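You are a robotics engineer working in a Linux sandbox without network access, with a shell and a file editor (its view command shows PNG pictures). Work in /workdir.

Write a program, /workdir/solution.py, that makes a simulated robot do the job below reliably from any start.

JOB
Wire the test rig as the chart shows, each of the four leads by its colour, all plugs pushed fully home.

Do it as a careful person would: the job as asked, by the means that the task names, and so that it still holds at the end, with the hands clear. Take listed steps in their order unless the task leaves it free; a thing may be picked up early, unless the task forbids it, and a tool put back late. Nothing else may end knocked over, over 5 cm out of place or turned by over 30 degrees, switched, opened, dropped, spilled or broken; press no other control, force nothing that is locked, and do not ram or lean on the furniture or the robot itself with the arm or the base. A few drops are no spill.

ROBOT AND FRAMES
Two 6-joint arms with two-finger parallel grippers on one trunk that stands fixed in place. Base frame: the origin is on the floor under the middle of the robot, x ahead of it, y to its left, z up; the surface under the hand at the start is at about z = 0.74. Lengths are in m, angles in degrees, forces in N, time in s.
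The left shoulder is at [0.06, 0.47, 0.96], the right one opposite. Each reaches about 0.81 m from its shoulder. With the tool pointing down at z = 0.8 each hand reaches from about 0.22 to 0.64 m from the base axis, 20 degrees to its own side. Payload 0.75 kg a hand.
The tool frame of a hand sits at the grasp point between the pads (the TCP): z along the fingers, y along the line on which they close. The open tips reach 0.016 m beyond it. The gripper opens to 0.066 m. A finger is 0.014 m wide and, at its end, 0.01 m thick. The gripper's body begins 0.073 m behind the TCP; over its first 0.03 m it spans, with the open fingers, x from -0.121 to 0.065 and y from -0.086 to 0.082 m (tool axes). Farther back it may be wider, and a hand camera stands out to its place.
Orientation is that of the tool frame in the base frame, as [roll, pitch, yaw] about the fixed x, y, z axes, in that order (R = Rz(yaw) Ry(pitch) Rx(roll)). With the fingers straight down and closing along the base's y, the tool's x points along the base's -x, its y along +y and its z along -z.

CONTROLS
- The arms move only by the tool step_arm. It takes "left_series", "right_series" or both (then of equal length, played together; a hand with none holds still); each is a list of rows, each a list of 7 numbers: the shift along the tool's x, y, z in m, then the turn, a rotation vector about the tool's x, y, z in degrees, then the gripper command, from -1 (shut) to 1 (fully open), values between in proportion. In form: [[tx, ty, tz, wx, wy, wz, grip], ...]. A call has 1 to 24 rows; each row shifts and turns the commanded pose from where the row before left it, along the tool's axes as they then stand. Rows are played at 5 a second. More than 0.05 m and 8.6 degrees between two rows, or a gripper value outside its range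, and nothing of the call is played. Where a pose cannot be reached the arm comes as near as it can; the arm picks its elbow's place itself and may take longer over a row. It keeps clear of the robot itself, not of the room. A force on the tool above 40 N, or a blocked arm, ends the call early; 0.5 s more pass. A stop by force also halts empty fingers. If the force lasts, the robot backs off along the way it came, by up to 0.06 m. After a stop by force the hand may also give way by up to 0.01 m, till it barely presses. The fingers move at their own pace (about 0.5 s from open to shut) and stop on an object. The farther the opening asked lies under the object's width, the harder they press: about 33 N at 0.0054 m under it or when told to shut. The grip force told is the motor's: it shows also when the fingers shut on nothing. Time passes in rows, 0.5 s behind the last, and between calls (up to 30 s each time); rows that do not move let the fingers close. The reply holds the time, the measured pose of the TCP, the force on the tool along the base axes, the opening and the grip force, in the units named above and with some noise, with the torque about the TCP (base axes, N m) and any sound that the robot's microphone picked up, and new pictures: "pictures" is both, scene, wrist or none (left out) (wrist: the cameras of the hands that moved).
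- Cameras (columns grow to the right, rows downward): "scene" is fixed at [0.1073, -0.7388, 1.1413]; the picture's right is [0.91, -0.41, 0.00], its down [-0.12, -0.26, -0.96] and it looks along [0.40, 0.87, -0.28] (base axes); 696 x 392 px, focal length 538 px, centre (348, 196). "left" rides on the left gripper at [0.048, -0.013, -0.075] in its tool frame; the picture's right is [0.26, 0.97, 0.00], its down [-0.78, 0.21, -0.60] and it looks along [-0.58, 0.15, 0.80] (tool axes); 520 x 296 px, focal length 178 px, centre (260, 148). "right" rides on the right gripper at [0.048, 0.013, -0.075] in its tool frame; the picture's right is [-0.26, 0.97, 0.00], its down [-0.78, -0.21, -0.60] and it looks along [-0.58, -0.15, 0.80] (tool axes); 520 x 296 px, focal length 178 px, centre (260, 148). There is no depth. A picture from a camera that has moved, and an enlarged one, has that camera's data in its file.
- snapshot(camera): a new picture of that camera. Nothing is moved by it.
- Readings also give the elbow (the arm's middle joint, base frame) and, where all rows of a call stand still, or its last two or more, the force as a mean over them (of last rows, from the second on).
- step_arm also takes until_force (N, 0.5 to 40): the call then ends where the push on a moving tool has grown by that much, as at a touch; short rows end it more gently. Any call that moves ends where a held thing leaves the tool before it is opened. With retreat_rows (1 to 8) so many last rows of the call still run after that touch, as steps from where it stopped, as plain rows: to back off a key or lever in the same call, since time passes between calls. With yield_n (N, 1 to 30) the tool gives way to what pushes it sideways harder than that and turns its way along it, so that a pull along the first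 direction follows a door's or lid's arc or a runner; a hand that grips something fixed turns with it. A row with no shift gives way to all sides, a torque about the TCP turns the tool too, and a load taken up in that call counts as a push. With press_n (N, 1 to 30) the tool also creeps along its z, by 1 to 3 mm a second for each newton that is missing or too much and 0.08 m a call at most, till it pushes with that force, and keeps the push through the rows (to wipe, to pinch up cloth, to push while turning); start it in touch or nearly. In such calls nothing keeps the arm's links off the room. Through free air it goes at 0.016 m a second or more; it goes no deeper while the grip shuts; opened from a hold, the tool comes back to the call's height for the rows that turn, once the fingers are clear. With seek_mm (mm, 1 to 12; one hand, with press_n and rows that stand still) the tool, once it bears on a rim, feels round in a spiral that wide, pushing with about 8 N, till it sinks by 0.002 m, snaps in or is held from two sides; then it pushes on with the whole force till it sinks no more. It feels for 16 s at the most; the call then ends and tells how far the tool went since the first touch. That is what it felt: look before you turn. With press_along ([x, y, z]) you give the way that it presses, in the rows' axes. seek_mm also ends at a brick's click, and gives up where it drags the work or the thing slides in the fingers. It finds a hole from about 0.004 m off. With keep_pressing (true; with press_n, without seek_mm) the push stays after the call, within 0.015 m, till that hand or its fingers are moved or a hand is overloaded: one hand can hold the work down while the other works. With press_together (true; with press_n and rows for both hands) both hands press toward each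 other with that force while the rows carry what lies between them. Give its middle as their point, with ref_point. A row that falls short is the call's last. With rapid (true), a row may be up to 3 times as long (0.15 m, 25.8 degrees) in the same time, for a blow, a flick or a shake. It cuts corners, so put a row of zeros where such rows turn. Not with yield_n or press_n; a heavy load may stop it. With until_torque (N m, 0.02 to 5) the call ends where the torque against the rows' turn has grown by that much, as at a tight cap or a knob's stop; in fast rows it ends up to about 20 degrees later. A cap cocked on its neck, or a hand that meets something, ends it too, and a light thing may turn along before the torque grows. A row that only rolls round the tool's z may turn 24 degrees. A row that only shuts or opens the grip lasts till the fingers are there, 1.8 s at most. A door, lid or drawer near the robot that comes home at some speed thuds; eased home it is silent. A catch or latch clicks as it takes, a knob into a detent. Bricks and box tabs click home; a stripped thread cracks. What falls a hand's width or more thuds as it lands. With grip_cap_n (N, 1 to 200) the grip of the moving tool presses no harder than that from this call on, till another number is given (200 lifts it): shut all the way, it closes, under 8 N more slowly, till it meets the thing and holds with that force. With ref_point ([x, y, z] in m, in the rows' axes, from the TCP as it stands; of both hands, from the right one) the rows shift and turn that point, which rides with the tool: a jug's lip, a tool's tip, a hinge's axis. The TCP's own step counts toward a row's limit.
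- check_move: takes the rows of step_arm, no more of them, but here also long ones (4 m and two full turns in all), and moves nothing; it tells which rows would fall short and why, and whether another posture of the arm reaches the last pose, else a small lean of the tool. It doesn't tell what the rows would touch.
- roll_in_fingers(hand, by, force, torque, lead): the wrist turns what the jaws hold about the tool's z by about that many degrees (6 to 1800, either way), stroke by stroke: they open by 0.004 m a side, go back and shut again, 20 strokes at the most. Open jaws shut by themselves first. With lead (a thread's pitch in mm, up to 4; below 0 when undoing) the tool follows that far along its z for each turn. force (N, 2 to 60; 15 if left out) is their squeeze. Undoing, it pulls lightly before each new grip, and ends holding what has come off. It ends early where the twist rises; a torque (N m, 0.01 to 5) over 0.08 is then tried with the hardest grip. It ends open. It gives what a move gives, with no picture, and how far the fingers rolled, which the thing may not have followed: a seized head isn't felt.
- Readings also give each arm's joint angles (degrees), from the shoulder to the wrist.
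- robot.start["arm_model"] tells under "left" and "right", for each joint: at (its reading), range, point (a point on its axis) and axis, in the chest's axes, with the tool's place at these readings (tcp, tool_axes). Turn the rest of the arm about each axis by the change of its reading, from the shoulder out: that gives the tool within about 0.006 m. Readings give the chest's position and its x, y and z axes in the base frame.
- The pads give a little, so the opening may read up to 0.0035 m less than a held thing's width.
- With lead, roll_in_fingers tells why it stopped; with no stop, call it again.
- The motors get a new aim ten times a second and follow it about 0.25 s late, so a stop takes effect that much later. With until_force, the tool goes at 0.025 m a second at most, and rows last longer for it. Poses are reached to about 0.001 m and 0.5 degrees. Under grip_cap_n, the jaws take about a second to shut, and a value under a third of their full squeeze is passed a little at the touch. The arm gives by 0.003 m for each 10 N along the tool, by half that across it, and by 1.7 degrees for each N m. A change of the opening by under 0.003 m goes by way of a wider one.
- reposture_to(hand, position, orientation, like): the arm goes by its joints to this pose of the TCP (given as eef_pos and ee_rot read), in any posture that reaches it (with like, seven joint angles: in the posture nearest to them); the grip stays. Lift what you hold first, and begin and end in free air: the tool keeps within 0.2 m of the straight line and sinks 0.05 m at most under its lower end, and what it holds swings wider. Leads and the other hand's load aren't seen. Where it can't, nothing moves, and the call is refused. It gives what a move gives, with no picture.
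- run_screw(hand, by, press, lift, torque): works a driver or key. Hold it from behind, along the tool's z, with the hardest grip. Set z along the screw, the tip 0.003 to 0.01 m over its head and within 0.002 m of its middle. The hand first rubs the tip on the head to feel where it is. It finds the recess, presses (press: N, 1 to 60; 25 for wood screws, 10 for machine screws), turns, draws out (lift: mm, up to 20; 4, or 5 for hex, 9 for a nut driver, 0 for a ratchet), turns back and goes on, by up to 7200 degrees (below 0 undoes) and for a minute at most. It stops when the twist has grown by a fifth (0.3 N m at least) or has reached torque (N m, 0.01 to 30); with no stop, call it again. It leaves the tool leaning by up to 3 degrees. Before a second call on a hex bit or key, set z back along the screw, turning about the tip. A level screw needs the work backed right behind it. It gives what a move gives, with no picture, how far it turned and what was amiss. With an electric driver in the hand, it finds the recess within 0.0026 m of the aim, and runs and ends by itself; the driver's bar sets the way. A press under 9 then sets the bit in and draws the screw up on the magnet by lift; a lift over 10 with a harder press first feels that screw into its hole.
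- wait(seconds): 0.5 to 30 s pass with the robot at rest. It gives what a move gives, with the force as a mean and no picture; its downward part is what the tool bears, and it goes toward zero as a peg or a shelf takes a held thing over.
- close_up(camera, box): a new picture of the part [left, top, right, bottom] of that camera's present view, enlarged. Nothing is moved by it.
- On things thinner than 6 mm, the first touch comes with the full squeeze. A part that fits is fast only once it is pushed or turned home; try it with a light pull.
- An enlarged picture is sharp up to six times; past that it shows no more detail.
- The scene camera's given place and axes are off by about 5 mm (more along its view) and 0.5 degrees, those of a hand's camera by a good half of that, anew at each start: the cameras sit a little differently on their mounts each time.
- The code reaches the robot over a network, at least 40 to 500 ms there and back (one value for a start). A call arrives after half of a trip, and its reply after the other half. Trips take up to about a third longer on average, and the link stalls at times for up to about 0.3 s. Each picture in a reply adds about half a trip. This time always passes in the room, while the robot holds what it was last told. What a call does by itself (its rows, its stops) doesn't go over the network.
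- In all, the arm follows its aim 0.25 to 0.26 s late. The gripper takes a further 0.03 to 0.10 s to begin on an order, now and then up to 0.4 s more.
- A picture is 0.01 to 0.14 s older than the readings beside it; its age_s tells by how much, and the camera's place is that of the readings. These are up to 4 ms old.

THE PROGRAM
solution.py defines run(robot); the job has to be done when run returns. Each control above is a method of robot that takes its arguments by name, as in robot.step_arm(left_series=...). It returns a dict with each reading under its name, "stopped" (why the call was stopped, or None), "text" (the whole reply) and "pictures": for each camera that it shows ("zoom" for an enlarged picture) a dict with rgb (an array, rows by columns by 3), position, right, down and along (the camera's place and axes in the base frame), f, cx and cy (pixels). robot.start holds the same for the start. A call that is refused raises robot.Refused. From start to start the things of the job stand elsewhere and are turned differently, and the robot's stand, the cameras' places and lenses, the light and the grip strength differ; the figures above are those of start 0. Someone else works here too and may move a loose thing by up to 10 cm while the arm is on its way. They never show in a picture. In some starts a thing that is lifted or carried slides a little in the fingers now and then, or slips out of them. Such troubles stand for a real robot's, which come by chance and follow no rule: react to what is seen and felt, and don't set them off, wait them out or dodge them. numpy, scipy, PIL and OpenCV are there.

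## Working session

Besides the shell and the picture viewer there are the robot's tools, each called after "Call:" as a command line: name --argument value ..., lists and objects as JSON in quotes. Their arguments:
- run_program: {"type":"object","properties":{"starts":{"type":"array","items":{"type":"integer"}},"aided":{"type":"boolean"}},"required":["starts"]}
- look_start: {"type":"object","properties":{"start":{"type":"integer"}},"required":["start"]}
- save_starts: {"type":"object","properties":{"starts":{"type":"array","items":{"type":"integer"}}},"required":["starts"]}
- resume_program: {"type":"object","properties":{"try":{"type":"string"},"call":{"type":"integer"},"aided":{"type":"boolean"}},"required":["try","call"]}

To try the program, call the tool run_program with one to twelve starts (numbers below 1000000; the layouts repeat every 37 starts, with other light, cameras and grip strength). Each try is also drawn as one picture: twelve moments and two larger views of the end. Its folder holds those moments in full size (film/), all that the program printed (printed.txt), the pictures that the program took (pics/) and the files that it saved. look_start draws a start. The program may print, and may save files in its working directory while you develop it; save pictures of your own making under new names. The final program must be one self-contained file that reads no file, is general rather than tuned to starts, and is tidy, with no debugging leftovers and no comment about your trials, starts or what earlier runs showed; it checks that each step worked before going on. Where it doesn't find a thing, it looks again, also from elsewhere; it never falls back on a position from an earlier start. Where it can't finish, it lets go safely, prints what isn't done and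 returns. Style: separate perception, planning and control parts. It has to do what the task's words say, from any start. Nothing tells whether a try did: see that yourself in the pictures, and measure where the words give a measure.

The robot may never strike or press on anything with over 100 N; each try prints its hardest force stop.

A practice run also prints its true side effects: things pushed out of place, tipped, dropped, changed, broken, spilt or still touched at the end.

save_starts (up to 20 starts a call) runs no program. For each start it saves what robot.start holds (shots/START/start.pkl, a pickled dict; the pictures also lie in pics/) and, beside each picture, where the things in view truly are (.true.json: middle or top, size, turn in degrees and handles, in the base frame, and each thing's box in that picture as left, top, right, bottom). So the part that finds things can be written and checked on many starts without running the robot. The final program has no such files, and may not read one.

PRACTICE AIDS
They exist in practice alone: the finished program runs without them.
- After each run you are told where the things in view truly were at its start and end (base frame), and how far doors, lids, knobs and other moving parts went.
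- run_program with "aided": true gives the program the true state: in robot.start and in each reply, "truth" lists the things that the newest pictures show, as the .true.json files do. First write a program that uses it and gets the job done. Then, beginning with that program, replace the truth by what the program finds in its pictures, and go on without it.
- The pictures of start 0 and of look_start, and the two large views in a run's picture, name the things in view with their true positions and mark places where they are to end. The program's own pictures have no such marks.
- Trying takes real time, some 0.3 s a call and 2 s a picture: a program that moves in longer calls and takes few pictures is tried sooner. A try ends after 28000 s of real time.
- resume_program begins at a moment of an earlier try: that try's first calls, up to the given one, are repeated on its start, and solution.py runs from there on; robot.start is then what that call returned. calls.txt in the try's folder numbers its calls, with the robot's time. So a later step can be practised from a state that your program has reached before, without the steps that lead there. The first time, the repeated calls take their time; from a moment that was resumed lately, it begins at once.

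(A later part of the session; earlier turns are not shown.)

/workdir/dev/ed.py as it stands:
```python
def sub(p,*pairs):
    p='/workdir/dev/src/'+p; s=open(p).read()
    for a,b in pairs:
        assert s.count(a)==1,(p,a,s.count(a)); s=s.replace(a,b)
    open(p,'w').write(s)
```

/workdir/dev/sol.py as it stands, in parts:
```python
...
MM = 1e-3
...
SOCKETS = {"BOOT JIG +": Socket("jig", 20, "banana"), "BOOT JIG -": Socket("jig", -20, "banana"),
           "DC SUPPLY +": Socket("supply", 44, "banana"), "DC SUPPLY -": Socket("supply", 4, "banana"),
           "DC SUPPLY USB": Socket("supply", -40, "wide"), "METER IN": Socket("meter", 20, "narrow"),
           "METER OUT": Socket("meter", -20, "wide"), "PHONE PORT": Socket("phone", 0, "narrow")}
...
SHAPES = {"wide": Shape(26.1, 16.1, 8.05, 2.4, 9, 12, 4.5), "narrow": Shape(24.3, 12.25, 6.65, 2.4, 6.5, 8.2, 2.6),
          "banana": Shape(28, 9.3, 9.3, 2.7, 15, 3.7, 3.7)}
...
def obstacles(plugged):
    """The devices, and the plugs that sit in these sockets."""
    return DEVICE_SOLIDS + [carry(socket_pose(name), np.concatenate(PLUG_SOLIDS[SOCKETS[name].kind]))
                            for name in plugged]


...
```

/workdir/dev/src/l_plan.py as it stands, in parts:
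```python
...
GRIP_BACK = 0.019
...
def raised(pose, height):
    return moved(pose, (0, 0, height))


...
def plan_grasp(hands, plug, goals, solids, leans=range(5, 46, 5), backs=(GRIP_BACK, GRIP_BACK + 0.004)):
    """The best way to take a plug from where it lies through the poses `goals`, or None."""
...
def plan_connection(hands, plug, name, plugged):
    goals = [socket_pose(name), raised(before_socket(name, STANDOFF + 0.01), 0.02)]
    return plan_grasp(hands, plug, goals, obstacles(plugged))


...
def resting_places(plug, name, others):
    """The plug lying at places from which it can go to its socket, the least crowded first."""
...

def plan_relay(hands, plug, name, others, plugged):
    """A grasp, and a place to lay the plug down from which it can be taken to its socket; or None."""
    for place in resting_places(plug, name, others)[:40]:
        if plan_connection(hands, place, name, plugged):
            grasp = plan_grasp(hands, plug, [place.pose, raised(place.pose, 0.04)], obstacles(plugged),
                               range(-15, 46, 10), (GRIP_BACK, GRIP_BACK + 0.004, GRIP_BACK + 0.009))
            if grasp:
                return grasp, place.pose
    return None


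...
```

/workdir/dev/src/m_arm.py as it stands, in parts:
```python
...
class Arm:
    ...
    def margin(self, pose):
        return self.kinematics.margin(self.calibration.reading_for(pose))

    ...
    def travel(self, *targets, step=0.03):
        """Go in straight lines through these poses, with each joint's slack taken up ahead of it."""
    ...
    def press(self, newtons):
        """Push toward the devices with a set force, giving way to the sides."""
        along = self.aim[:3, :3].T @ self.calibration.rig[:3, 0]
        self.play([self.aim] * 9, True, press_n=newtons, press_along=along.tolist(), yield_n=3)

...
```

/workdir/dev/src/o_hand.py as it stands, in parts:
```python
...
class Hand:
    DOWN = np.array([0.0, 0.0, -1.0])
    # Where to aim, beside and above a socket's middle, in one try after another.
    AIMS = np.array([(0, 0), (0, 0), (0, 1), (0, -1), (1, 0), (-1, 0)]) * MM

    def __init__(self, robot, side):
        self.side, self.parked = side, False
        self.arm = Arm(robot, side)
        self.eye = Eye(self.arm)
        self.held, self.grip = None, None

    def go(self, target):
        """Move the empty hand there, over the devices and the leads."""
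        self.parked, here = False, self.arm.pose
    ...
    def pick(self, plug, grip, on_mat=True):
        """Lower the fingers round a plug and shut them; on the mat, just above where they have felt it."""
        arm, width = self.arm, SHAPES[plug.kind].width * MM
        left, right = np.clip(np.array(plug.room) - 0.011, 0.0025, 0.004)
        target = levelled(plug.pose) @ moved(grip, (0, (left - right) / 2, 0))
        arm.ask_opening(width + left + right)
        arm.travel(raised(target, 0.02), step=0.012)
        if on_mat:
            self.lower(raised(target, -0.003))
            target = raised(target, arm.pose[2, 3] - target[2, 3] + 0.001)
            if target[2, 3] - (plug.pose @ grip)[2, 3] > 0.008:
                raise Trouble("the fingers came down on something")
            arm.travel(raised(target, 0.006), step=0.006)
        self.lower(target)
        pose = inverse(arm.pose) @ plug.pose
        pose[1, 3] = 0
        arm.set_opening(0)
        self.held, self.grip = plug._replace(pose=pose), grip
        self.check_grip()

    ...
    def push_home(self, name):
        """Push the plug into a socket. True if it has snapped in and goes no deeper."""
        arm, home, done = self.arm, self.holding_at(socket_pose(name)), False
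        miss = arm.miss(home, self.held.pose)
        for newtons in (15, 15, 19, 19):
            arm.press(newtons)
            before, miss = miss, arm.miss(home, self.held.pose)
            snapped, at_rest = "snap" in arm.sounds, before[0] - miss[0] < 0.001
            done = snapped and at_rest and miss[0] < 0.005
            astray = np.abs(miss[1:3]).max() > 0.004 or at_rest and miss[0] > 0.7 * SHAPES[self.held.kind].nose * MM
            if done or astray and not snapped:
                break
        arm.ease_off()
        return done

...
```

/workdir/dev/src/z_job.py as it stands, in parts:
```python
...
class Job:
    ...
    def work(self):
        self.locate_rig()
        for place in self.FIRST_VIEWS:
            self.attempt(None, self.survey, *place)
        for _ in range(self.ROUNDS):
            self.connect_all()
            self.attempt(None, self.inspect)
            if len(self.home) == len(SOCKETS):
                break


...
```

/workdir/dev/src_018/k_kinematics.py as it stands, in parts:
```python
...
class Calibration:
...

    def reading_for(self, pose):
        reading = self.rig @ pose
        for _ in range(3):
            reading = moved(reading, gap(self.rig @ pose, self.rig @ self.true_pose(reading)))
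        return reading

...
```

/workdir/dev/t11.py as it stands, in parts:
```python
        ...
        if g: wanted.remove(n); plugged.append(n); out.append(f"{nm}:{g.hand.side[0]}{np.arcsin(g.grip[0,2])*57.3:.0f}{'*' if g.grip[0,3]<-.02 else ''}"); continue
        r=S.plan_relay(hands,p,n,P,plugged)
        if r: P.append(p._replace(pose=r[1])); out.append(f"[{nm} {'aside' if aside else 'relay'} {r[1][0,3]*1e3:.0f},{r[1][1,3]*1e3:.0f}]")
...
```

```bash
cd /workdir; cat > dev/ins.py <<'E'
"""per insertion: tip at the end of the glide, after each press, outcome"""
import sys,glob,re
for d in sorted(glob.glob(f'/workdir/runs/{sys.argv[1]}*')):
    L=open(d+'/trace.txt').read().split('\n'); print('==',d.split('/')[-1])
    for i,l in enumerate(L):
        if '> push_home' in l:
            name=l.split(' ',4)[4]
            if len(sys.argv)>2 and sys.argv[2]=='b' and name[-1] not in '+-': continue
            j=i-1
            while '> glide' not in L[j] and '> pick' not in L[j]: j-=1
            aim=re.search(r'\[.*\]',L[j]); n=i-j-1
            tip=lambda s:re.search(r't[ic]p\((.*?)\)',s).group(1)
            F=lambda s:re.sub(r'\s+',' ',re.search(r'F (\[.*?\])',s).group(1))
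            k=i+1; pr=[]
            while '= push_home' not in L[k] and '!!' not in L[k]:
                if ' P1' in L[k]: pr.append(tip(L[k]).split(' ')[0]+('*' if 'snap' in L[k] else ''))
                k+=1
            hp=[x for x in L[:i] if '= held_pose' in x][-1].split('-> ')[1]
            print(l.split()[0],l.split()[3][0],name.split(' ',1)[1][-8:],aim.group(0) if aim else '',f'n{n}',tip(L[i-1]) if 'tip' in L[i-1] else '',F(L[i-1]) if ' F ' in L[i-1] else '','|',' '.join(pr),L[k].split()[-1],hp.split(' y')[0])
E
python dev/ins.py 021 b
```

```text
== 021_start11
c86 l JIG + [0. 0.] n8 4.6,164.5,39.7 y-0 p-0.3 r-0 [-7.5 1.9 4.9] | 11.4,164.4,37.6 14.8,164.3,38.4* 15.1,164.5,37.5 True (-17.0,0.0,16.3
c293 l SUPPLY - [0. 0.] n7 4.1,3.3,40.4 y0 p-0.3 r-0 [-5.7 5. 1.9] | 15.6,3.0,40.1* 15.6,3.1,39.6 True (-11.6,-0.1,18.7
c340 l SUPPLY + [0. 0.] n8 3.5,44.1,39.2 y0 p-0.1 r0 [-6.2 4.5 2.1] | 11.2,43.7,36.6 12.1,44.1,36.4 15.6,43.8,36.6* 15.9,44.0,36.4 True (-17.1,0.0,14.7
c434 l JIG - [0. 0.] n8 5.1,125.4,39.2 y0 p0.0 r-0 [-7.7 2.3 4.7] | 11.0,124.5,37.4 12.4,124.5,37.5 15.5,125.1,37.0* 15.8,125.0,37.4 True (-10.0,-0.0,19.5
== 021_start16
c89 l SUPPLY + [0. 0.] n8 3.7,43.7,40.7 y0 p-0.0 r0 [-5.3 3.4 1.7] | 10.9,43.2,37.2 11.6,42.6,37.8 15.0,42.9,37.7* 15.5,43.2,37.9 True (-13.5,0.2,20.6
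c132 l JIG + [0. 0.] n8 3.4,165.4,39.6 y0 p0.1 r0 [-6.4 3.4 3.6] | 10.5,164.8,36.9 11.6,165.1,37.3 14.5,165.2,37.3* 15.2,164.5,37.5 True (-13.1,0.1,18.2
c181 l JIG - [0. 0.] n7 2.9,124.7,39.5 y0 p-0.2 r-0 [-3.5 -0.7 4.8] | 11.6,123.7,38.0 14.4,124.4,37.6* 15.8,123.8,37.7 15.5,124.6,37.2 True (-13.6,0.1,18.2
c218 l SUPPLY - [0. 0.] n5 3.5,3.9,39.3 y-0 p-0.3 r0 [-4.9 4.9 1.9] | 11.7,3.4,36.7 12.0,2.6,36.4 14.3,2.8,36.4 16.5,2.8,36.9* False (-14.8,0.2,20.5
c242 l SUPPLY - [0. 0.] n7 3.4,3.8,39.0 y-0 p-0.0 r0 [-5.5 3.2 2.5] | 11.5,3.2,37.4 13.5,3.5,37.5 15.7,3.0,37.5* 15.6,2.8,37.6 True (-14.3,-0.0,19.7
== 021_start22
c93 l SUPPLY - [0. 0.] n5 3.1,3.7,40.2 y0 p-0.2 r-0 [-5.2 4.5 2.2] | 10.6,2.9,37.1 10.8,3.5,36.5 14.3,3.2,37.2* 14.7,3.1,36.8 True (-11.2,-0.0,19.8
c183 l JIG + [0. 0.] n6 3.7,164.6,39.3 y-0 p0.1 r0 [-7.3 3.1 4.6] | 10.2,164.7,36.1 10.6,164.4,36.3 11.5,164.9,35.6 14.8,164.3,35.8 False (-16.4,0.0,15.9
c203 l JIG + [0. 0.] n4 2.6,164.8,40.4 y0 p-0.2 r-0 [-6.1 1.8 0. ] | 11.1,164.9,37.4 15.1,165.0,37.7* 15.0,165.2,37.4 True (-15.1,0.1,14.3
c406 l SUPPLY + [0. 0.] n6 2.6,43.5,39.0 y-0 p-0.1 r-0 [-2.4 0.8 3.6] | 12.9,43.7,38.0 15.8,44.1,37.5* 15.7,43.5,37.3 True (-16.7,0.1,14.3
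c448 l JIG - [0. 0.] n8 3.5,125.9,40.4 y1 p-0.2 r-0 [-3.4 0.1 3.2] | 11.6,125.6,38.1 13.9,125.3,38.2 15.1,125.4,37.7* 14.9,125.4,37.0 True (-13.3,0.1,17.7
== 021_start30
c186 l JIG + [0. 0.] n10 2.7,165.5,39.3 y-0 p0.1 r0 [-9.6 1.9 7.5] | 10.9,165.2,36.1 11.0,165.7,35.5 False (-18.1,0.1,14.0
c210 l JIG + [0. 0.] n10 4.6,165.1,38.8 y-0 p-0.1 r0 [-8.8 0.5 4.1] | 11.0,164.7,36.0 11.1,165.2,35.5 False (-18.0,0.0,12.9
c233 l JIG + [0. 1.] n8 3.1,165.4,40.1 y0 p-0.1 r-0 [-6.8 -0.1 2.2] | 12.8,165.4,37.3 15.3,165.4,36.9* 15.8,165.1,37.5 True (-17.9,0.0,11.6
c278 l JIG - [0. 0.] n7 3.5,124.8,38.1 y-0 p0.3 r-0 [-8.7 2.4 4. ] | 14.9,125.7,36.1 16.3,125.1,36.1* 16.9,125.0,36.3 True (-18.5,0.2,17.4
c364 l SUPPLY - [0. 0.] n8 2.7,3.9,38.4 y0 p-0.1 r-0 [-3.9 2.7 1.4] | 13.2,3.5,37.0 16.6,3.3,37.1* 16.6,3.7,36.6 True (-17.8,0.2,15.3
c405 l SUPPLY + [0. 0.] n8 5.0,43.5,39.0 y0 p-0.2 r-1 [-5.8 1.5 2.6] | 11.1,43.1,36.3 11.9,43.5,36.5 14.1,44.0,35.8 16.1,43.6,36.2* False (-17.5,0.0,14.1
c428 l SUPPLY + [0. 0.] n8 4.1,43.9,39.0 y0 p-0.1 r-0 [-6.8 1.2 3.8] | 11.0,44.0,36.5 11.7,43.4,36.8 15.7,43.2,36.6* 15.4,43.7,36.4 True (-17.3,0.0,13.0
== 021_start32
c40 l SUPPLY + [0. 0.] n7 4.3,44.0,39.2 y0 p-0.0 r-0 [-7.7 3.4 3.8] | 10.8,43.4,37.2 11.1,43.3,36.5 14.2,43.6,37.3 15.8,42.9,37.4* False (-14.1,-0.0,17.9
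c62 l SUPPLY + [0. 0.] n7 3.9,44.1,39.2 y-0 p0.0 r-0 [-7.3 3.7 2.3] | 11.0,44.1,37.5 11.5,43.4,37.6 14.1,44.0,37.3 15.5,43.6,37.6* False (-14.1,-0.1,17.2
c83 l SUPPLY + [0. 1.] n6 2.9,44.4,39.8 y-0 p0.1 r0 [-6.3 1.9 2.1] | 12.6,43.3,38.3 15.3,43.1,39.0* 15.2,43.7,38.8 True (-14.0,-0.1,16.7
c125 l JIG + [0. 0.] n8 4.2,165.0,39.9 y-0 p-0.2 r0 [-8.1 -0.6 4.7] | 14.7,164.5,39.5* 14.6,164.4,38.8 True (-15.1,0.0,16.3
c165 l JIG - [0. 0.] n7 2.9,125.3,39.4 y-0 p-0.1 r0 [-5.3 1.7 1.8] | 11.6,125.3,38.0 14.2,125.7,37.2* 15.6,124.6,38.3 14.8,124.8,37.1 True (-12.7,-0.0,18.3
c209 l SUPPLY - [0. 0.] n8 3.6,4.0,39.4 y0 p-0.2 r0 [-6.4 3.7 2.8] | 10.9,4.1,37.2 12.0,3.2,37.8 15.6,3.8,37.7* 15.2,3.5,37.6 True (-12.8,-0.1,18.2
== 021_start8
c89 l SUPPLY - [0. 0.] n8 3.1,2.5,39.3 y0 p0.0 r-1 [-4.5 1.5 2.8] | 10.3,3.4,35.2 False (-11.6,0.1,22.2
c107 l SUPPLY - [0. 0.] n6 3.6,3.5,41.2 y0 p-0.4 r-0 [-1. 0.1 2.3] | 11.9,3.6,37.9 13.9,3.1,38.3 16.0,3.2,38.1* 16.6,2.8,38.7 True (-12.0,-0.1,19.9
c291 l JIG - [0. 0.] n7 3.1,124.1,40.0 y0 p-0.0 r-0 [-9.2 5.6 4.6] | 11.2,124.5,36.7 11.6,124.5,37.1 13.2,124.4,37.5 16.0,124.4,37.3* False (-11.6,0.2,20.2
c314 l JIG - [0. 0.] n7 4.1,125.1,40.4 y0 p-0.2 r-0 [-6.2 3.1 5.7] | 10.2,124.8,36.9 11.0,125.0,37.2 14.0,124.9,37.6* 14.8,124.9,37.0 True (-11.3,-0.1,19.1
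c359 l SUPPLY + [0. 0.] n8 2.8,44.0,39.3 y0 p-0.0 r-0 [-6.3 6.4 2.4] | 11.3,44.0,37.3 14.8,43.9,38.0* 16.3,44.1,37.8 16.0,44.4,37.3 True (-16.6,0.0,16.0
c401 l JIG + [0. 0.] n6 3.7,165.0,40.0 y-0 p-0.3 r0 [-4.8 4.2 2.9] | 10.5,164.7,38.1 12.4,165.4,37.4 14.8,164.9,37.9* 14.7,164.9,38.1 True (-11.6,0.1,18.7
```

```bash
cd /workdir; python dev/ins.py 021 | grep -v -E ' [+-] \[' | sed 's/ y[-0-9]* p[-0-9.]* r[-0-9]*//'; for s in 16 11 22 8 30 32; do awk '/> lower/{if(n)printf "%d ",n; n=0; on=1; next} /^c[0-9]+ [>=!]/{if(on&&n)printf "%d ",n; on=0;n=0} on&&/tcp|tip/{n++} END{print ""}' runs/021_start$s/trace.txt; done
```

```text
== 021_start11
c45 r PORT [0. 0.] n7 2.6,-274.7,40.4 [-12.3 -5.7 10.3] | 6.2,-275.1,39.5* 5.9,-274.3,39.7 True (-11.8,-0.4,21.9
c171 r IN [0. 0.] n14 2.7,-125.4,39.7 [-4.3 3.4 10.3] | 6.2,-124.6,39.3* 7.2,-124.9,39.2 6.8,-124.7,38.9 True (-10.5,-0.3,21.2
c219 r OUT [0. 0.] n13 3.7,-166.0,40.2 [-11.3 -8.5 6.4] | 9.3,-165.4,39.4* 9.7,-165.6,39.8 True (-10.4,-0.2,19.8
c387 l PPLY USB [0. 0.] n7 2.5,-39.8,39.5 [-8.5 6.1 6.3] | 9.8,-40.1,39.3* 9.9,-40.3,39.5 True (-10.9,0.2,19.5
== 021_start16
c46 r PORT [0. 0.] n10 2.3,-274.8,39.0 [-13. -6.4 5.3] | 8.5,-274.5,39.4* 8.6,-274.8,39.2 True (-12.5,-0.4,21.3
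c289 l PPLY USB [0. 0.] n7 0.1,-41.4,39.9 [-13.6 9.8 7.5] | 9.2,-40.5,40.4* 9.3,-40.6,39.9 True (-12.6,0.3,20.8
c337 r IN [0. 0.] n10 2.0,-126.1,40.1 [-13.5 -11.7 6. ] | 6.2,-125.4,39.6* 6.4,-125.0,39.6 True (-12.0,-0.2,19.5
c380 r OUT [0. 0.] n8 3.1,-166.0,40.6 [-5.5 -4.3 2.8] | 11.3,-164.9,39.0* 11.2,-164.7,38.8 True (-15.0,-0.1,20.2
== 021_start22
c53 r PORT [0. 0.] n10 3.4,-275.1,40.1 [-15.4 -10.7 9.2] | 7.0,-275.1,40.2* 6.7,-275.7,39.4 True (-7.9,-0.2,19.4
c142 l IN [0. 0.] n16 2.8,-126.2,40.7 [-8.3 1.6 7.2] | 6.1,-126.7,40.0* 6.5,-126.6,39.9 True (-9.6,0.3,19.9
c244 l PPLY USB [0. 0.] n9 3.4,-39.7,40.1 [-8.4 4.9 5.1] | 8.7,-40.3,39.2* 9.1,-40.0,40.0 True (-11.0,0.3,20.2
c337 r OUT [0. 0.] n12 3.4,-167.1,39.5 [-10.5 -8.1 0. ] | 10.2,-166.8,38.3* 10.3,-166.2,38.7 True (-12.0,-0.3,19.3
== 021_start30
c50 r OUT [0. 0.] n12 2.7,-165.1,40.3 [-4.5 1.1 1.2] | 8.9,-164.6,39.4* 9.4,-165.7,39.0 True (-6.3,0.2,19.8
c98 r PORT [0. 0.] n13 3.4,-274.8,39.1 [-9.6 -3.9 6.2] | 6.8,-274.8,38.9* 7.1,-275.3,38.5 True (-11.1,-0.3,20.7
c143 l IN [0. 0.] n11 3.1,-126.0,39.3 [-4.8 -1.2 2.4] | 8.7,-125.9,39.3* 8.9,-125.7,38.7 True (-7.9,0.7,20.3
c321 l PPLY USB [0. 0.] n6 3.7,-40.2,40.7 [-7.2 2.2 6.3] | 9.3,-39.5,39.7* 9.1,-40.0,40.1 True (-12.6,0.3,19.7
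== 021_start32
c257 l PPLY USB [0. 0.] n9 4.0,-39.3,40.0 [-14.1 7.7 8.2] | 9.1,-39.3,39.7* 9.4,-39.6,40.3 True (-12.1,0.2,20.0
c304 l IN [0. 0.] n9 2.2,-127.0,40.2 [-14.1 9.4 6.8] | 6.5,-127.3,39.7* 6.9,-126.6,39.7 True (-11.3,0.3,20.7
c376 r PORT [0. 0.] n16 3.1,-274.6,39.2 [-14. -6.8 6.5] | 7.6,-275.1,39.6* 7.4,-274.5,39.3 True (-11.5,-0.2,22.4
== 021_start8
c48 r PORT [0. 0.] n9 2.7,-274.5,40.4 [-10.7 -1.6 6.7] | 6.7,-275.1,39.8* 6.7,-274.9,40.0 True (-10.1,-0.2,20.7
c149 l PPLY USB [0. 0.] n7 2.6,-40.9,40.8 [-6.7 3.6 5. ] | 9.5,-40.5,40.8* 9.5,-40.9,41.1 True (-10.6,0.1,19.9
c208 r IN [0. 0.] n12 2.1,-125.3,39.3 [-15. -6.4 9.8] | 7.7,-126.4,39.0* 7.5,-126.1,39.2 True (-12.4,-0.5,21.3
c248 r OUT [0. 0.] n6 2.6,-165.5,39.5 [-7.9 -8.1 5.3] | 10.4,-165.8,39.6* 10.6,-165.7,39.9 True (-12.2,-0.3,20.0
8 4 9 5 7 4 8 9 6 1 8 9 10 5 9 4 
7 5 8 3 9 11 7 8 2 7 6 6 5 7 9 5 8 11 8 8 8 9 
11 6 7 4 7 3 8 4 7 3 6 21 8 15 7 4 6 8 5 7 5 
9 4 7 3 9 2 8 16 7 4 8 5 8 5 8 4 
9 4 9 5 7 5 7 4 8 6 8 5 9 6 7 4 
6 3 8 3 8 4 7 5 10 5 8 7 8 6 
```

```bash
cd /workdir/dev; python - <<'E'
from ed import sub
sub('l_plan.py',
('''def plan_relay(hands, plug, name, others, plugged):
    """A grasp, and a place to lay the plug down from which it can be taken to its socket; or None."""
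    for place in resting_places(plug, name, others)[:40]:
        if plan_connection(hands, place, name, plugged):
            grasp = plan_grasp(hands, plug, [place.pose, raised(place.pose, 0.04)], obstacles(plugged),
                               range(-15, 46, 10), (GRIP_BACK, GRIP_BACK + 0.004, GRIP_BACK + 0.009))
            if grasp:
                return grasp, place.pose
    return None
''','''def plan_relay(takers, hands, plug, name, others, plugged):
    """A grasp for one of `takers`, and a place from which one of `hands` can take the plug to its socket; or None."""
    for place in resting_places(plug, name, others)[:60]:
        onward = plan_connection(hands, place, name, plugged)
        if onward and onward.ease > 0:
            grasp = plan_grasp(takers, plug, [place.pose, raised(place.pose, 0.04)], obstacles(plugged),
                               range(-15, 46, 10), (GRIP_BACK, GRIP_BACK + 0.004, GRIP_BACK + 0.009))
            if grasp:
                return grasp, place.pose
    return None
'''))
sub('k_kinematics.py',('''    def reading_for(self, pose):
        reading = self.rig @ pose
        for _ in range(3):''','''    def reading_for(self, pose, rounds=3):
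        reading = self.rig @ pose
        for _ in range(rounds):'''))
sub('m_arm.py',('self.calibration.reading_for(pose))','self.calibration.reading_for(pose, 1))'))
sub('z_job.py',('plan_relay(hands, plug,','plan_relay(hands, self.hands, plug,'),
('            if len(self.home) == len(SOCKETS):','            if not self.wanted and self.home == self.plugged:'))
sub('o_hand.py',('''            arm.travel(raised(target, 0.006), step=0.006)
''','''            for height in (0.009, 0.005):
                arm.travel(raised(target, height), step=0.006)
'''),
('''        miss = arm.miss(home, self.held.pose)
        for newtons in (15, 15, 19, 19):
            arm.press(newtons)
            before, miss = miss, arm.miss(home, self.held.pose)
            snapped, at_rest = "snap" in arm.sounds, before[0] - miss[0] < 0.001
            done = snapped and at_rest and miss[0] < 0.005
            astray = np.abs(miss[1:3]).max() > 0.004 or at_rest and miss[0] > 0.7 * SHAPES[self.held.kind].nose * MM
            if done or astray and not snapped:
                break
''','''        miss, snapped = arm.miss(home, self.held.pose), False
        for newtons in self.PUSHES:
            arm.press(self.PUSHES[0] if snapped else newtons)
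            before, miss = miss, arm.miss(home, self.held.pose)
            snapped, at_rest = "snap" in arm.sounds, before[0] - miss[0] < 0.001
            done = snapped and at_rest and miss[0] < 0.005
            entered = snapped or miss[0] < 0.6 * SHAPES[self.held.kind].nose * MM
            if done or not entered and (at_rest or np.abs(miss[1:3]).max() > 0.004):
                break
'''),
('''(-1, 0)]) * MM
''','''(-1, 0)]) * MM
    PUSHES = (16, 19, 21, 23, 23, 16)
'''))
sub('../t11.py',('S.plan_relay(hands,p','S.plan_relay(hands,hands,p'))
E
cd ..; python dev/mk.py; python -c "import solution"
```

```text
(no output)
```

Call:
run_program --starts '[32,0,2,4,7,9,12,17,18,19,21,24]'

```text
start 32: the program ran to its end; ended at 806 s after 492 calls; force stops 5, the hardest at 40 N; side effects: none; picture: runs/022_start32/film.png
truly, at the start (base frame, m): red test lead middle [0.322, 0.31, 0.743]; red banana plug middle [0.42, 0.368, 0.745], turned -76.0 degrees; red banana plug middle [0.436, 0.305, 0.745], turned -76.0 degrees; black test lead middle [0.367, 0.167, 0.743]; black banana plug middle [0.464, 0.217, 0.745], turned -78.0 degrees; black banana plug middle [0.486, 0.161, 0.745], turned -82.0 degrees; white test lead middle [0.347, 0.037, 0.742]; white wide plug middle [0.428, 0.093, 0.744], turned -77.0 degrees; white narrow plug middle [0.465, 0.048, 0.743], turned -76.0 degrees; orange test lead middle [0.394, -0.116, 0.742]; orange wide plug middle [0.47, -0.035, 0.744], turned -60.0 degrees; orange narrow plug middle [0.502, -0.091, 0.743], turned -60.0 degrees; small mid-frame middle [0.471, -0.286, 0.754], turned -90.0 degrees; yellow-banded battery middle [0.617, -0.286, 0.753], turned -90.0 degrees; pocketed screen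 frame middle [0.471, -0.378, 0.754], turned -90.0 degrees; green charger board middle [0.485, 0.66, 0.755], turned -90.0 degrees
truly, at the end (base frame, m): red test lead middle [0.439, 0.314, 0.761]; red banana plug middle [0.544, 0.375, 0.78], turned -90.0 degrees; red banana plug middle [0.544, 0.254, 0.78], turned -90.0 degrees; black test lead middle [0.438, 0.275, 0.762]; black banana plug middle [0.544, 0.335, 0.78], turned -90.0 degrees; black banana plug middle [0.544, 0.214, 0.78], turned -90.0 degrees; white test lead middle [0.439, 0.129, 0.761]; white wide plug middle [0.542, 0.17, 0.78], turned -90.0 degrees; white narrow plug middle [0.542, 0.084, 0.78], turned -90.0 degrees; orange test lead middle [0.435, 0.004, 0.755]; orange wide plug middle [0.542, 0.044, 0.78], turned -90.0 degrees; orange narrow plug middle [0.531, -0.065, 0.749], turned -114.0 degrees; pocketed screen frame middle [0.471, -0.378, 0.754], turned -90.0 degrees; small mid-frame middle [0.471, -0.286, 0.754], turned -90.0 degrees; blue back cover middle [0.621, -0.378, 0.755], turned -90.0 degrees; yellow-banded battery middle [0.617, -0.286, 0.753], turned -90.0 degrees
PHONE PORT: the plug does not show in the fingers
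PHONE PORT: the plug is not in the fingers
PHONE PORT: no hand reaches the plug
PHONE PORT: no hand reaches the plug
PHONE PORT: no hand reaches the plug
PHONE PORT: no hand reaches the plug
PHONE PORT: no hand reaches the plug
PHONE PORT: no hand reaches the plug
Not done: PHONE PORT

start 0: the program ran to its end; ended at 529 s after 400 calls; force stops 0; side effects: none; picture: runs/022_start0/film.png
truly, at the start (base frame, m): red test lead middle [0.322, 0.224, 0.743]; red banana plug middle [0.403, 0.304, 0.745], turned -62.0 degrees; red banana plug middle [0.433, 0.247, 0.745], turned -62.0 degrees; black test lead middle [0.28, 0.035, 0.743]; black banana plug middle [0.355, 0.121, 0.745], turned -58.0 degrees; black banana plug middle [0.391, 0.067, 0.745], turned -57.0 degrees; white test lead middle [0.229, 0.05, 0.775]; white wide plug middle [0.325, 0.071, 0.744], turned -98.0 degrees; white narrow plug middle [0.323, 0.0, 0.744], turned -101.0 degrees; orange test lead middle [0.269, -0.094, 0.742]; orange wide plug middle [0.381, -0.074, 0.744], turned -91.0 degrees; orange narrow plug middle [0.369, -0.13, 0.743], turned -90.0 degrees; black contact bar middle [0.385, 0.44, 0.751], turned -90.0 degrees; yellow torch module middle [0.45, 0.44, 0.751], turned -90.0 degrees; small mid-frame middle [0.371, -0.436, 0.754], turned -90.0 degrees; green charger board middle [0.385, 0.51, 0.755], turned -90.0 degrees
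truly, at the end (base frame, m): red test lead middle [0.338, 0.164, 0.762]; red banana plug middle [0.444, 0.225, 0.78], turned -90.0 degrees; red banana plug middle [0.444, 0.104, 0.78], turned -90.0 degrees; black test lead middle [0.339, 0.126, 0.761]; black banana plug middle [0.444, 0.185, 0.78], turned -90.0 degrees; black banana plug middle [0.444, 0.064, 0.78], turned -90.0 degrees; white test lead middle [0.339, -0.025, 0.761]; white wide plug middle [0.443, 0.02, 0.78], turned -90.0 degrees; white narrow plug middle [0.442, -0.066, 0.78], turned -90.0 degrees; orange test lead middle [0.34, -0.16, 0.761]; orange wide plug middle [0.443, -0.106, 0.78], turned -90.0 degrees; orange narrow plug middle [0.442, -0.215, 0.779], turned -90.0 degrees; small mid-frame middle [0.371, -0.436, 0.754], turned -90.0 degrees; black contact bar middle [0.385, 0.44, 0.751], turned -90.0 degrees; pocketed screen frame middle [0.371, -0.528, 0.754], turned -90.0 degrees; green charger board middle [0.385, 0.51, 0.755], turned -90.0 degrees
All eight plugs are home.

start 2: the program ran to its end; ended at 476 s after 413 calls; force stops 0; side effects: none; picture: runs/022_start2/film.png
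truly, at the start (base frame, m): red test lead middle [0.287, 0.12, 0.743]; red banana plug middle [0.383, 0.176, 0.745], turned -77.0 degrees; red banana plug middle [0.405, 0.112, 0.745], turned -83.0 degrees; black test lead middle [0.303, 0.143, 0.746]; black banana plug middle [0.398, 0.151, 0.745], turned 106.0 degrees; black banana plug middle [0.405, 0.091, 0.746], turned 59.0 degrees; white test lead middle [0.306, 0.024, 0.742]; white wide plug middle [0.414, 0.009, 0.744], turned -111.0 degrees; white narrow plug middle [0.389, -0.049, 0.743], turned -114.0 degrees; orange test lead middle [0.278, -0.2, 0.742]; orange wide plug middle [0.344, -0.11, 0.744], turned -53.0 degrees; orange narrow plug middle [0.382, -0.162, 0.743], turned -53.0 degrees; small mid-frame middle [0.421, -0.386, 0.754], turned -90.0 degrees; black contact bar middle [0.435, 0.49, 0.751], turned -90.0 degrees; yellow torch module middle [0.5, 0.49, 0.751], turned -90.0 degrees; yellow-banded battery middle [0.567, -0.386, 0.753], turned -90.0 degrees
truly, at the end (base frame, m): red test lead middle [0.389, 0.216, 0.76]; red banana plug middle [0.494, 0.275, 0.78], turned -90.0 degrees; red banana plug middle [0.494, 0.154, 0.78], turned -90.0 degrees; black test lead middle [0.401, 0.174, 0.767]; black banana plug middle [0.494, 0.235, 0.78], turned 90.0 degrees; black banana plug middle [0.494, 0.114, 0.78], turned 90.0 degrees; white test lead middle [0.389, 0.029, 0.76]; white wide plug middle [0.493, 0.07, 0.78], turned -90.0 degrees; white narrow plug middle [0.492, -0.016, 0.779], turned -90.0 degrees; orange test lead middle [0.39, -0.111, 0.762]; orange wide plug middle [0.493, -0.056, 0.78], turned -90.0 degrees; orange narrow plug middle [0.492, -0.165, 0.78], turned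 -90.0 degrees; small mid-frame middle [0.421, -0.386, 0.754], turned -90.0 degrees; pocketed screen frame middle [0.421, -0.478, 0.754], turned -90.0 degrees; black contact bar middle [0.435, 0.49, 0.751], turned -90.0 degrees; green charger board middle [0.435, 0.56, 0.755], turned -90.0 degrees
DC SUPPLY +: the fingers came down on something
All eight plugs are home.

start 4: the program ran to its end; ended at 421 s after 387 calls; force stops 0; side effects: none; picture: runs/022_start4/film.png
truly, at the start (base frame, m): red test lead middle [0.325, 0.239, 0.743]; red banana plug middle [0.439, 0.247, 0.745], turned -102.0 degrees; red banana plug middle [0.425, 0.184, 0.745], turned -102.0 degrees; black test lead middle [0.304, 0.009, 0.743]; black banana plug middle [0.413, 0.042, 0.745], turned -90.0 degrees; black banana plug middle [0.414, -0.022, 0.745], turned -90.0 degrees; white test lead middle [0.326, -0.032, 0.742]; white wide plug middle [0.429, 0.009, 0.744], turned -85.0 degrees; white narrow plug middle [0.434, -0.055, 0.743], turned -85.0 degrees; orange test lead middle [0.292, -0.165, 0.742]; orange wide plug middle [0.398, -0.134, 0.744], turned -91.0 degrees; orange narrow plug middle [0.397, -0.198, 0.743], turned -91.0 degrees; black contact bar middle [0.435, 0.49, 0.751], turned -90.0 degrees; yellow torch module middle [0.5, 0.49, 0.751], turned -90.0 degrees; small mid-frame middle [0.421, -0.386, 0.754], turned -90.0 degrees; green charger board middle [0.435, 0.56, 0.755], turned -90.0 degrees
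truly, at the end (base frame, m): red test lead middle [0.389, 0.218, 0.76]; red banana plug middle [0.494, 0.275, 0.78], turned -90.0 degrees; red banana plug middle [0.494, 0.154, 0.78], turned -90.0 degrees; black test lead middle [0.406, 0.189, 0.768]; black banana plug middle [0.494, 0.235, 0.78], turned -90.0 degrees; black banana plug middle [0.494, 0.114, 0.78], turned -90.0 degrees; white test lead middle [0.389, 0.028, 0.761]; white wide plug middle [0.492, 0.07, 0.779], turned -90.0 degrees; white narrow plug middle [0.492, -0.016, 0.78], turned -90.0 degrees; orange test lead middle [0.39, -0.109, 0.762]; orange wide plug middle [0.493, -0.056, 0.78], turned -90.0 degrees; orange narrow plug middle [0.492, -0.165, 0.78], turned -90.0 degrees; small mid-frame middle [0.421, -0.386, 0.754], turned -90.0 degrees; pocketed screen frame middle [0.421, -0.478, 0.754], turned -90.0 degrees; yellow-banded battery middle [0.567, -0.386, 0.753], turned -90.0 degrees; blue back cover middle [0.571, -0.478, 0.755], turned -90.0 degrees
All eight plugs are home.

start 7: the program ran to its end; ended at 841 s after 345 calls; force stops 0; side effects: none; picture: runs/022_start7/film.png
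truly, at the start (base frame, m): red test lead middle [0.367, 0.419, 0.743]; red banana plug middle [0.48, 0.403, 0.745], turned -114.0 degrees; red banana plug middle [0.454, 0.345, 0.745], turned -114.0 degrees; black test lead middle [0.352, 0.256, 0.743]; black banana plug middle [0.466, 0.271, 0.745], turned -99.0 degrees; black banana plug middle [0.456, 0.208, 0.745], turned -99.0 degrees; white test lead middle [0.375, -0.012, 0.745]; white wide plug middle [0.471, 0.041, 0.744], turned -78.0 degrees; white narrow plug middle [0.484, -0.021, 0.743], turned -78.0 degrees; orange test lead middle [0.254, 0.042, 0.742]; orange wide plug middle [0.365, 0.03, 0.744], turned -113.0 degrees; orange narrow plug middle [0.34, -0.029, 0.743], turned -113.0 degrees; small mid-frame middle [0.421, -0.336, 0.754], turned -90.0 degrees
truly, at the end (base frame, m): red test lead middle [0.389, 0.264, 0.762]; red banana plug middle [0.494, 0.325, 0.78], turned -90.0 degrees; red banana plug middle [0.494, 0.204, 0.78], turned -90.0 degrees; black test lead middle [0.389, 0.224, 0.761]; black banana plug middle [0.494, 0.285, 0.78], turned -90.0 degrees; black banana plug middle [0.494, 0.164, 0.78], turned -90.0 degrees; white test lead middle [0.392, -0.062, 0.745]; white wide plug middle [0.465, 0.028, 0.744], turned -50.0 degrees; white narrow plug middle [0.483, -0.026, 0.743], turned -44.0 degrees; orange test lead middle [0.39, -0.064, 0.762]; orange wide plug middle [0.493, -0.006, 0.78], turned -90.0 degrees; orange narrow plug middle [0.492, -0.115, 0.78], turned -90.0 degrees; pocketed screen frame middle [0.421, -0.428, 0.754], turned -90.0 degrees; small mid-frame middle [0.421, -0.336, 0.754], turned -90.0 degrees; black contact bar middle [0.435, 0.54, 0.751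], turned -90.0 degrees; yellow torch module middle [0.5, 0.54, 0.751], turned -90.0 degrees
METER IN: no hand reaches the plug
DC SUPPLY USB: no hand reaches the plug
DC SUPPLY USB: no hand reaches the plug
DC SUPPLY USB: no hand reaches the plug
DC SUPPLY USB: no hand reaches the plug
DC SUPPLY USB: no hand reaches the plug
DC SUPPLY USB: no hand reaches the plug
DC SUPPLY USB: no hand reaches the plug
METER IN: no hand reaches the plug
METER IN: no hand reaches the plug
METER IN: no hand reaches the plug
METER IN: no hand reaches the plug
DC SUPPLY USB: no hand reaches the plug
METER IN: no hand reaches the plug
METER IN: no hand reaches the plug
METER IN: no hand reaches the plug
Not done: DC SUPPLY USB, METER IN

start 9: the program ran to its end; ended at 638 s after 504 calls; force stops 0; side effects: none; picture: runs/022_start9/film.png
truly, at the start (base frame, m): red test lead middle [0.359, 0.241, 0.743]; red banana plug middle [0.438, 0.324, 0.745], turned -60.0 degrees; red banana plug middle [0.47, 0.268, 0.745], turned -60.0 degrees; black test lead middle [0.309, 0.043, 0.743]; black banana plug middle [0.392, 0.119, 0.745], turned -64.0 degrees; black banana plug middle [0.423, 0.066, 0.745], turned -66.0 degrees; white test lead middle [0.288, -0.028, 0.744]; white wide plug middle [0.4, -0.056, 0.744], turned -115.0 degrees; white narrow plug middle [0.374, -0.065, 0.743], turned -94.0 degrees; orange test lead middle [0.37, -0.17, 0.742]; orange wide plug middle [0.48, -0.178, 0.744], turned -111.0 degrees; orange narrow plug middle [0.457, -0.238, 0.743], turned -111.0 degrees; small mid-frame middle [0.421, -0.386, 0.754], turned -90.0 degrees; black contact bar middle [0.435, 0.49, 0.751], turned -90.0 degrees; wiring chart middle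 [0.752, 0.015, 0.873], turned -91.0 degrees; yellow-banded battery middle [0.567, -0.386, 0.753], turned -90.0 degrees
truly, at the end (base frame, m): red test lead middle [0.389, 0.214, 0.761]; red banana plug middle [0.494, 0.275, 0.78], turned -90.0 degrees; red banana plug middle [0.494, 0.154, 0.78], turned -90.0 degrees; black test lead middle [0.388, 0.176, 0.762]; black banana plug middle [0.494, 0.235, 0.78], turned -90.0 degrees; black banana plug middle [0.494, 0.114, 0.78], turned -90.0 degrees; white test lead middle [0.449, 0.084, 0.761]; white wide plug middle [0.492, 0.07, 0.779], turned -90.0 degrees; white narrow plug middle [0.492, -0.016, 0.78], turned -90.0 degrees; orange test lead middle [0.39, -0.112, 0.764]; orange wide plug middle [0.493, -0.056, 0.78], turned -90.0 degrees; orange narrow plug middle [0.492, -0.165, 0.78], turned -90.0 degrees; small mid-frame middle [0.421, -0.386, 0.754], turned -90.0 degrees; pocketed screen frame middle [0.421, -0.478, 0.754], turned -90.0 degrees; yellow-banded battery middle [0.567, -0.386, 0.753], turned -90.0 degrees; blue back cover middle [0.571, -0.478, 0.755], turned -90.0 degrees
DC SUPPLY USB: no hand reaches the plug
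DC SUPPLY USB: the fingers came down on something
All eight plugs are home.

start 12: the program ran to its end; ended at 472 s after 427 calls; force stops 0; side effects: none; picture: runs/022_start12/film.png
truly, at the start (base frame, m): red test lead middle [0.343, 0.274, 0.743]; red banana plug middle [0.456, 0.254, 0.745], turned -116.0 degrees; red banana plug middle [0.427, 0.196, 0.745], turned -116.0 degrees; black test lead middle [0.307, 0.156, 0.743]; black banana plug middle [0.413, 0.112, 0.745], turned -129.0 degrees; black banana plug middle [0.372, 0.062, 0.745], turned -129.0 degrees; white test lead middle [0.346, -0.008, 0.743]; white wide plug middle [0.46, -0.003, 0.744], turned -112.0 degrees; white narrow plug middle [0.436, -0.062, 0.743], turned -112.0 degrees; orange test lead middle [0.243, -0.071, 0.742]; orange wide plug middle [0.348, -0.032, 0.744], turned -87.0 degrees; orange narrow plug middle [0.351, -0.096, 0.743], turned -87.0 degrees; small mid-frame middle [0.421, -0.386, 0.754], turned -90.0 degrees; black contact bar middle [0.435, 0.49, 0.751], turned -90.0 degrees; wiring chart middle [0.758, -0.024, 0.873], turned -90.0 degrees; yellow-banded battery middle [0.567, -0.386, 0.753], turned -90.0 degrees
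truly, at the end (base frame, m): red test lead middle [0.389, 0.216, 0.761]; red banana plug middle [0.494, 0.275, 0.78], turned -90.0 degrees; red banana plug middle [0.494, 0.154, 0.78], turned -90.0 degrees; black test lead middle [0.389, 0.176, 0.762]; black banana plug middle [0.494, 0.235, 0.78], turned -90.0 degrees; black banana plug middle [0.494, 0.114, 0.78], turned -90.0 degrees; white test lead middle [0.396, -0.002, 0.763]; white wide plug middle [0.493, 0.07, 0.78], turned -90.0 degrees; white narrow plug middle [0.492, -0.016, 0.779], turned -90.0 degrees; orange test lead middle [0.39, -0.103, 0.762]; orange wide plug middle [0.493, -0.056, 0.78], turned -90.0 degrees; orange narrow plug middle [0.492, -0.165, 0.78], turned -90.0 degrees; small mid-frame middle [0.421, -0.386, 0.754], turned -90.0 degrees; pocketed screen frame middle [0.421, -0.478, 0.754], turned -90.0 degrees; yellow-banded battery middle [0.567, -0.386, 0.753], turned -90.0 degrees; blue back cover middle [0.571, -0.478, 0.755], turned -90.0 degrees
All eight plugs are home.

start 17: the program ran to its end; ended at 603 s after 486 calls; force stops 0; side effects: none; picture: runs/022_start17/film.png
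truly, at the start (base frame, m): red test lead middle [0.248, 0.142, 0.743]; red banana plug middle [0.359, 0.171, 0.745], turned -91.0 degrees; red banana plug middle [0.357, 0.107, 0.745], turned -91.0 degrees; black test lead middle [0.351, 0.121, 0.743]; black banana plug middle [0.437, 0.203, 0.745], turned -73.0 degrees; black banana plug middle [0.456, 0.142, 0.745], turned -73.0 degrees; white test lead middle [0.344, -0.064, 0.742]; white wide plug middle [0.429, 0.008, 0.744], turned -66.0 degrees; white narrow plug middle [0.454, -0.05, 0.743], turned -66.0 degrees; orange test lead middle [0.369, -0.219, 0.742]; orange wide plug middle [0.461, -0.157, 0.744], turned -73.0 degrees; orange narrow plug middle [0.48, -0.218, 0.743], turned -73.0 degrees; small mid-frame middle [0.421, -0.386, 0.754], turned -90.0 degrees; black contact bar middle [0.435, 0.49, 0.751], turned -90.0 degrees; yellow-banded battery middle [0.567, -0.386, 0.753], turned -90.0 degrees
truly, at the end (base frame, m): red test lead middle [0.389, 0.217, 0.76]; red banana plug middle [0.494, 0.275, 0.78], turned -90.0 degrees; red banana plug middle [0.494, 0.154, 0.78], turned -90.0 degrees; black test lead middle [0.391, 0.159, 0.761]; black banana plug middle [0.494, 0.235, 0.78], turned -90.0 degrees; black banana plug middle [0.494, 0.114, 0.78], turned -90.0 degrees; white test lead middle [0.389, 0.028, 0.76]; white wide plug middle [0.492, 0.07, 0.779], turned -90.0 degrees; white narrow plug middle [0.492, -0.016, 0.78], turned -90.0 degrees; orange test lead middle [0.39, -0.109, 0.762]; orange wide plug middle [0.492, -0.056, 0.78], turned -90.0 degrees; orange narrow plug middle [0.492, -0.165, 0.78], turned -90.0 degrees; small mid-frame middle [0.421, -0.386, 0.754],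 turned -90.0 degrees; pocketed screen frame middle [0.421, -0.478, 0.754], turned -90.0 degrees; yellow-banded battery middle [0.567, -0.386, 0.753], turned -90.0 degrees; blue back cover middle [0.571, -0.478, 0.755], turned -90.0 degrees
METER IN: the plug is not in the fingers
All eight plugs are home.

start 18: the program ran to its end; ended at 434 s after 379 calls; force stops 0; side effects: none; picture: runs/022_start18/film.png
truly, at the start (base frame, m): red test lead middle [0.262, 0.207, 0.743]; red banana plug middle [0.376, 0.222, 0.745], turned -99.0 degrees; red banana plug middle [0.366, 0.159, 0.745], turned -99.0 degrees; black test lead middle [0.359, 0.145, 0.742]; black banana plug middle [0.476, 0.166, 0.745], turned -123.0 degrees; black banana plug middle [0.441, 0.112, 0.745], turned -123.0 degrees; white test lead middle [0.299, -0.103, 0.742]; white wide plug middle [0.399, -0.056, 0.744], turned -82.0 degrees; white narrow plug middle [0.408, -0.12, 0.743], turned -82.0 degrees; orange test lead middle [0.27, -0.21, 0.742]; orange wide plug middle [0.378, -0.184, 0.744], turned -93.0 degrees; orange narrow plug middle [0.374, -0.247, 0.743], turned -93.0 degrees; black contact bar middle [0.435, 0.44, 0.751], turned -90.0 degrees; yellow torch module middle [0.5, 0.44, 0.751], turned -90.0 degrees; green charger board middle [0.435, 0.51, 0.755], turned -90.0 degrees; blue charge display middle [0.5, 0.5, 0.75], turned -90.0 degrees
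truly, at the end (base frame, m): red test lead middle [0.389, 0.164, 0.761]; red banana plug middle [0.494, 0.225, 0.78], turned -90.0 degrees; red banana plug middle [0.494, 0.104, 0.78], turned -90.0 degrees; black test lead middle [0.403, 0.092, 0.762]; black banana plug middle [0.494, 0.185, 0.78], turned -90.0 degrees; black banana plug middle [0.494, 0.064, 0.78], turned -90.0 degrees; white test lead middle [0.389, -0.022, 0.762]; white wide plug middle [0.493, 0.02, 0.78], turned -90.0 degrees; white narrow plug middle [0.492, -0.066, 0.78], turned -90.0 degrees; orange test lead middle [0.39, -0.159, 0.762]; orange wide plug middle [0.493, -0.106, 0.78], turned -90.0 degrees; orange narrow plug middle [0.492, -0.215, 0.78], turned -90.0 degrees; small mid-frame middle [0.421, -0.436, 0.754], turned -90.0 degrees; pocketed screen frame middle [0.421, -0.528, 0.754], turned -90.0 degrees; yellow-banded battery middle [0.567, -0.436, 0.753], turned -90.0 degrees; blue back cover middle [0.571, -0.528, 0.755], turned -90.0 degrees
All eight plugs are home.

start 19: the program ran to its end; ended at 426 s after 394 calls; force stops 0; side effects: none; picture: runs/022_start19/film.png
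truly, at the start (base frame, m): red test lead middle [0.415, 0.418, 0.743]; red banana plug middle [0.528, 0.437, 0.745], turned -97.0 degrees; red banana plug middle [0.52, 0.373, 0.745], turned -97.0 degrees; black test lead middle [0.393, 0.202, 0.743]; black banana plug middle [0.499, 0.244, 0.745], turned -84.0 degrees; black banana plug middle [0.506, 0.181, 0.745], turned -84.0 degrees; white test lead middle [0.41, 0.025, 0.742]; white wide plug middle [0.498, 0.093, 0.744], turned -69.0 degrees; white narrow plug middle [0.52, 0.032, 0.743], turned -69.0 degrees; orange test lead middle [0.322, -0.024, 0.743]; orange wide plug middle [0.424, 0.019, 0.745], turned -83.0 degrees; orange narrow plug middle [0.43, -0.044, 0.743], turned -84.0 degrees; small mid-frame middle [0.471, -0.286, 0.754], turned -90.0 degrees; pocketed screen frame middle [0.471, -0.378, 0.754], turned -90.0 degrees; yellow-banded battery middle [0.617, -0.286, 0.753], turned -90.0 degrees
truly, at the end (base frame, m): red test lead middle [0.438, 0.314, 0.762]; red banana plug middle [0.544, 0.375, 0.78], turned -90.0 degrees; red banana plug middle [0.543, 0.254, 0.78], turned -90.0 degrees; black test lead middle [0.439, 0.275, 0.761]; black banana plug middle [0.544, 0.335, 0.78], turned -90.0 degrees; black banana plug middle [0.544, 0.214, 0.78], turned -90.0 degrees; white test lead middle [0.439, 0.126, 0.761]; white wide plug middle [0.543, 0.17, 0.78], turned -90.0 degrees; white narrow plug middle [0.542, 0.084, 0.78], turned -90.0 degrees; orange test lead middle [0.439, -0.011, 0.761]; orange wide plug middle [0.543, 0.044, 0.78], turned -90.0 degrees; orange narrow plug middle [0.542, -0.065, 0.779], turned -89.0 degrees; pocketed screen frame middle [0.471, -0.378,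 0.754], turned -90.0 degrees; small mid-frame middle [0.471, -0.286, 0.754], turned -90.0 degrees; blue back cover middle [0.621, -0.378, 0.755], turned -90.0 degrees; yellow-banded battery middle [0.617, -0.286, 0.753], turned -90.0 degrees
All eight plugs are home.

start 21: the program ran to its end; ended at 460 s after 402 calls; force stops 0; side effects: none; picture: runs/022_start21/film.png
truly, at the start (base frame, m): red test lead middle [0.401, 0.394, 0.743]; red banana plug middle [0.508, 0.435, 0.745], turned -86.0 degrees; red banana plug middle [0.513, 0.371, 0.745], turned -86.0 degrees; black test lead middle [0.339, 0.255, 0.743]; black banana plug middle [0.452, 0.27, 0.745], turned -99.0 degrees; black banana plug middle [0.442, 0.206, 0.745], turned -99.0 degrees; white test lead middle [0.391, 0.147, 0.742]; white wide plug middle [0.502, 0.142, 0.744], turned -109.0 degrees; white narrow plug middle [0.48, 0.082, 0.743], turned -109.0 degrees; orange test lead middle [0.431, -0.042, 0.742]; orange wide plug middle [0.512, 0.033, 0.744], turned -64.0 degrees; orange narrow plug middle [0.54, -0.024, 0.743], turned -64.0 degrees; small mid-frame middle [0.471, -0.286, 0.754], turned -90.0 degrees; pocketed screen frame middle [0.471, -0.378, 0.754], turned -90.0 degrees; yellow-banded battery middle [0.617, -0.286, 0.753], turned -90.0 degrees
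truly, at the end (base frame, m): red test lead middle [0.439, 0.313, 0.762]; red banana plug middle [0.544, 0.375, 0.78], turned -90.0 degrees; red banana plug middle [0.545, 0.254, 0.78], turned -90.0 degrees; black test lead middle [0.439, 0.274, 0.761]; black banana plug middle [0.544, 0.335, 0.78], turned -90.0 degrees; black banana plug middle [0.544, 0.214, 0.78], turned -90.0 degrees; white test lead middle [0.439, 0.125, 0.762]; white wide plug middle [0.543, 0.17, 0.78], turned -90.0 degrees; white narrow plug middle [0.542, 0.084, 0.78], turned -90.0 degrees; orange test lead middle [0.439, -0.011, 0.761]; orange wide plug middle [0.543, 0.044, 0.78], turned -90.0 degrees; orange narrow plug middle [0.542, -0.065, 0.779], turned -90.0 degrees; pocketed screen frame middle [0.471, -0.378, 0.754], turned -90.0 degrees; small mid-frame middle [0.471, -0.286, 0.754], turned -90.0 degrees; yellow torch module middle [0.55, 0.59, 0.751], turned -90.0 degrees; blue back cover middle [0.621, -0.378, 0.755], turned -90.0 degrees
All eight plugs are home.

start 24: the program ran to its end; ended at 537 s after 425 calls; force stops 0; side effects: none; picture: runs/022_start24/film.png
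truly, at the start (base frame, m): red test lead middle [0.314, 0.138, 0.743]; red banana plug middle [0.421, 0.177, 0.745], turned -86.0 degrees; red banana plug middle [0.425, 0.114, 0.745], turned -86.0 degrees; black test lead middle [0.313, 0.108, 0.743]; black banana plug middle [0.42, 0.149, 0.745], turned -86.0 degrees; black banana plug middle [0.425, 0.085, 0.745], turned -87.0 degrees; white test lead middle [0.305, -0.004, 0.742]; white wide plug middle [0.414, 0.015, 0.744], turned -97.0 degrees; white narrow plug middle [0.406, -0.049, 0.743], turned -97.0 degrees; orange test lead middle [0.365, -0.19, 0.742]; orange wide plug middle [0.454, -0.123, 0.744], turned -70.0 degrees; orange narrow plug middle [0.476, -0.184, 0.743], turned -70.0 degrees; black contact bar middle [0.435, 0.49, 0.751], turned -90.0 degrees; small mid-frame middle [0.421, -0.386, 0.754], turned -90.0 degrees; yellow torch module middle [0.5, 0.49, 0.751], turned -90.0 degrees; green charger board middle [0.435, 0.56, 0.755], turned -90.0 degrees
truly, at the end (base frame, m): red test lead middle [0.389, 0.216, 0.761]; red banana plug middle [0.494, 0.275, 0.78], turned -90.0 degrees; red banana plug middle [0.494, 0.154, 0.78], turned -90.0 degrees; black test lead middle [0.389, 0.176, 0.762]; black banana plug middle [0.494, 0.235, 0.78], turned -90.0 degrees; black banana plug middle [0.494, 0.114, 0.78], turned -90.0 degrees; white test lead middle [0.389, 0.028, 0.762]; white wide plug middle [0.493, 0.07, 0.78], turned -90.0 degrees; white narrow plug middle [0.492, -0.015, 0.78], turned -90.0 degrees; orange test lead middle [0.39, -0.111, 0.761]; orange wide plug middle [0.493, -0.055, 0.78], turned -90.0 degrees; orange narrow plug middle [0.492, -0.165, 0.78], turned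 -90.0 degrees; small mid-frame middle [0.421, -0.386, 0.754], turned -90.0 degrees; pocketed screen frame middle [0.421, -0.478, 0.754], turned -90.0 degrees; black contact bar middle [0.435, 0.49, 0.751], turned -90.0 degrees; green charger board middle [0.435, 0.56, 0.755], turned -90.0 degrees
All eight plugs are home.
```

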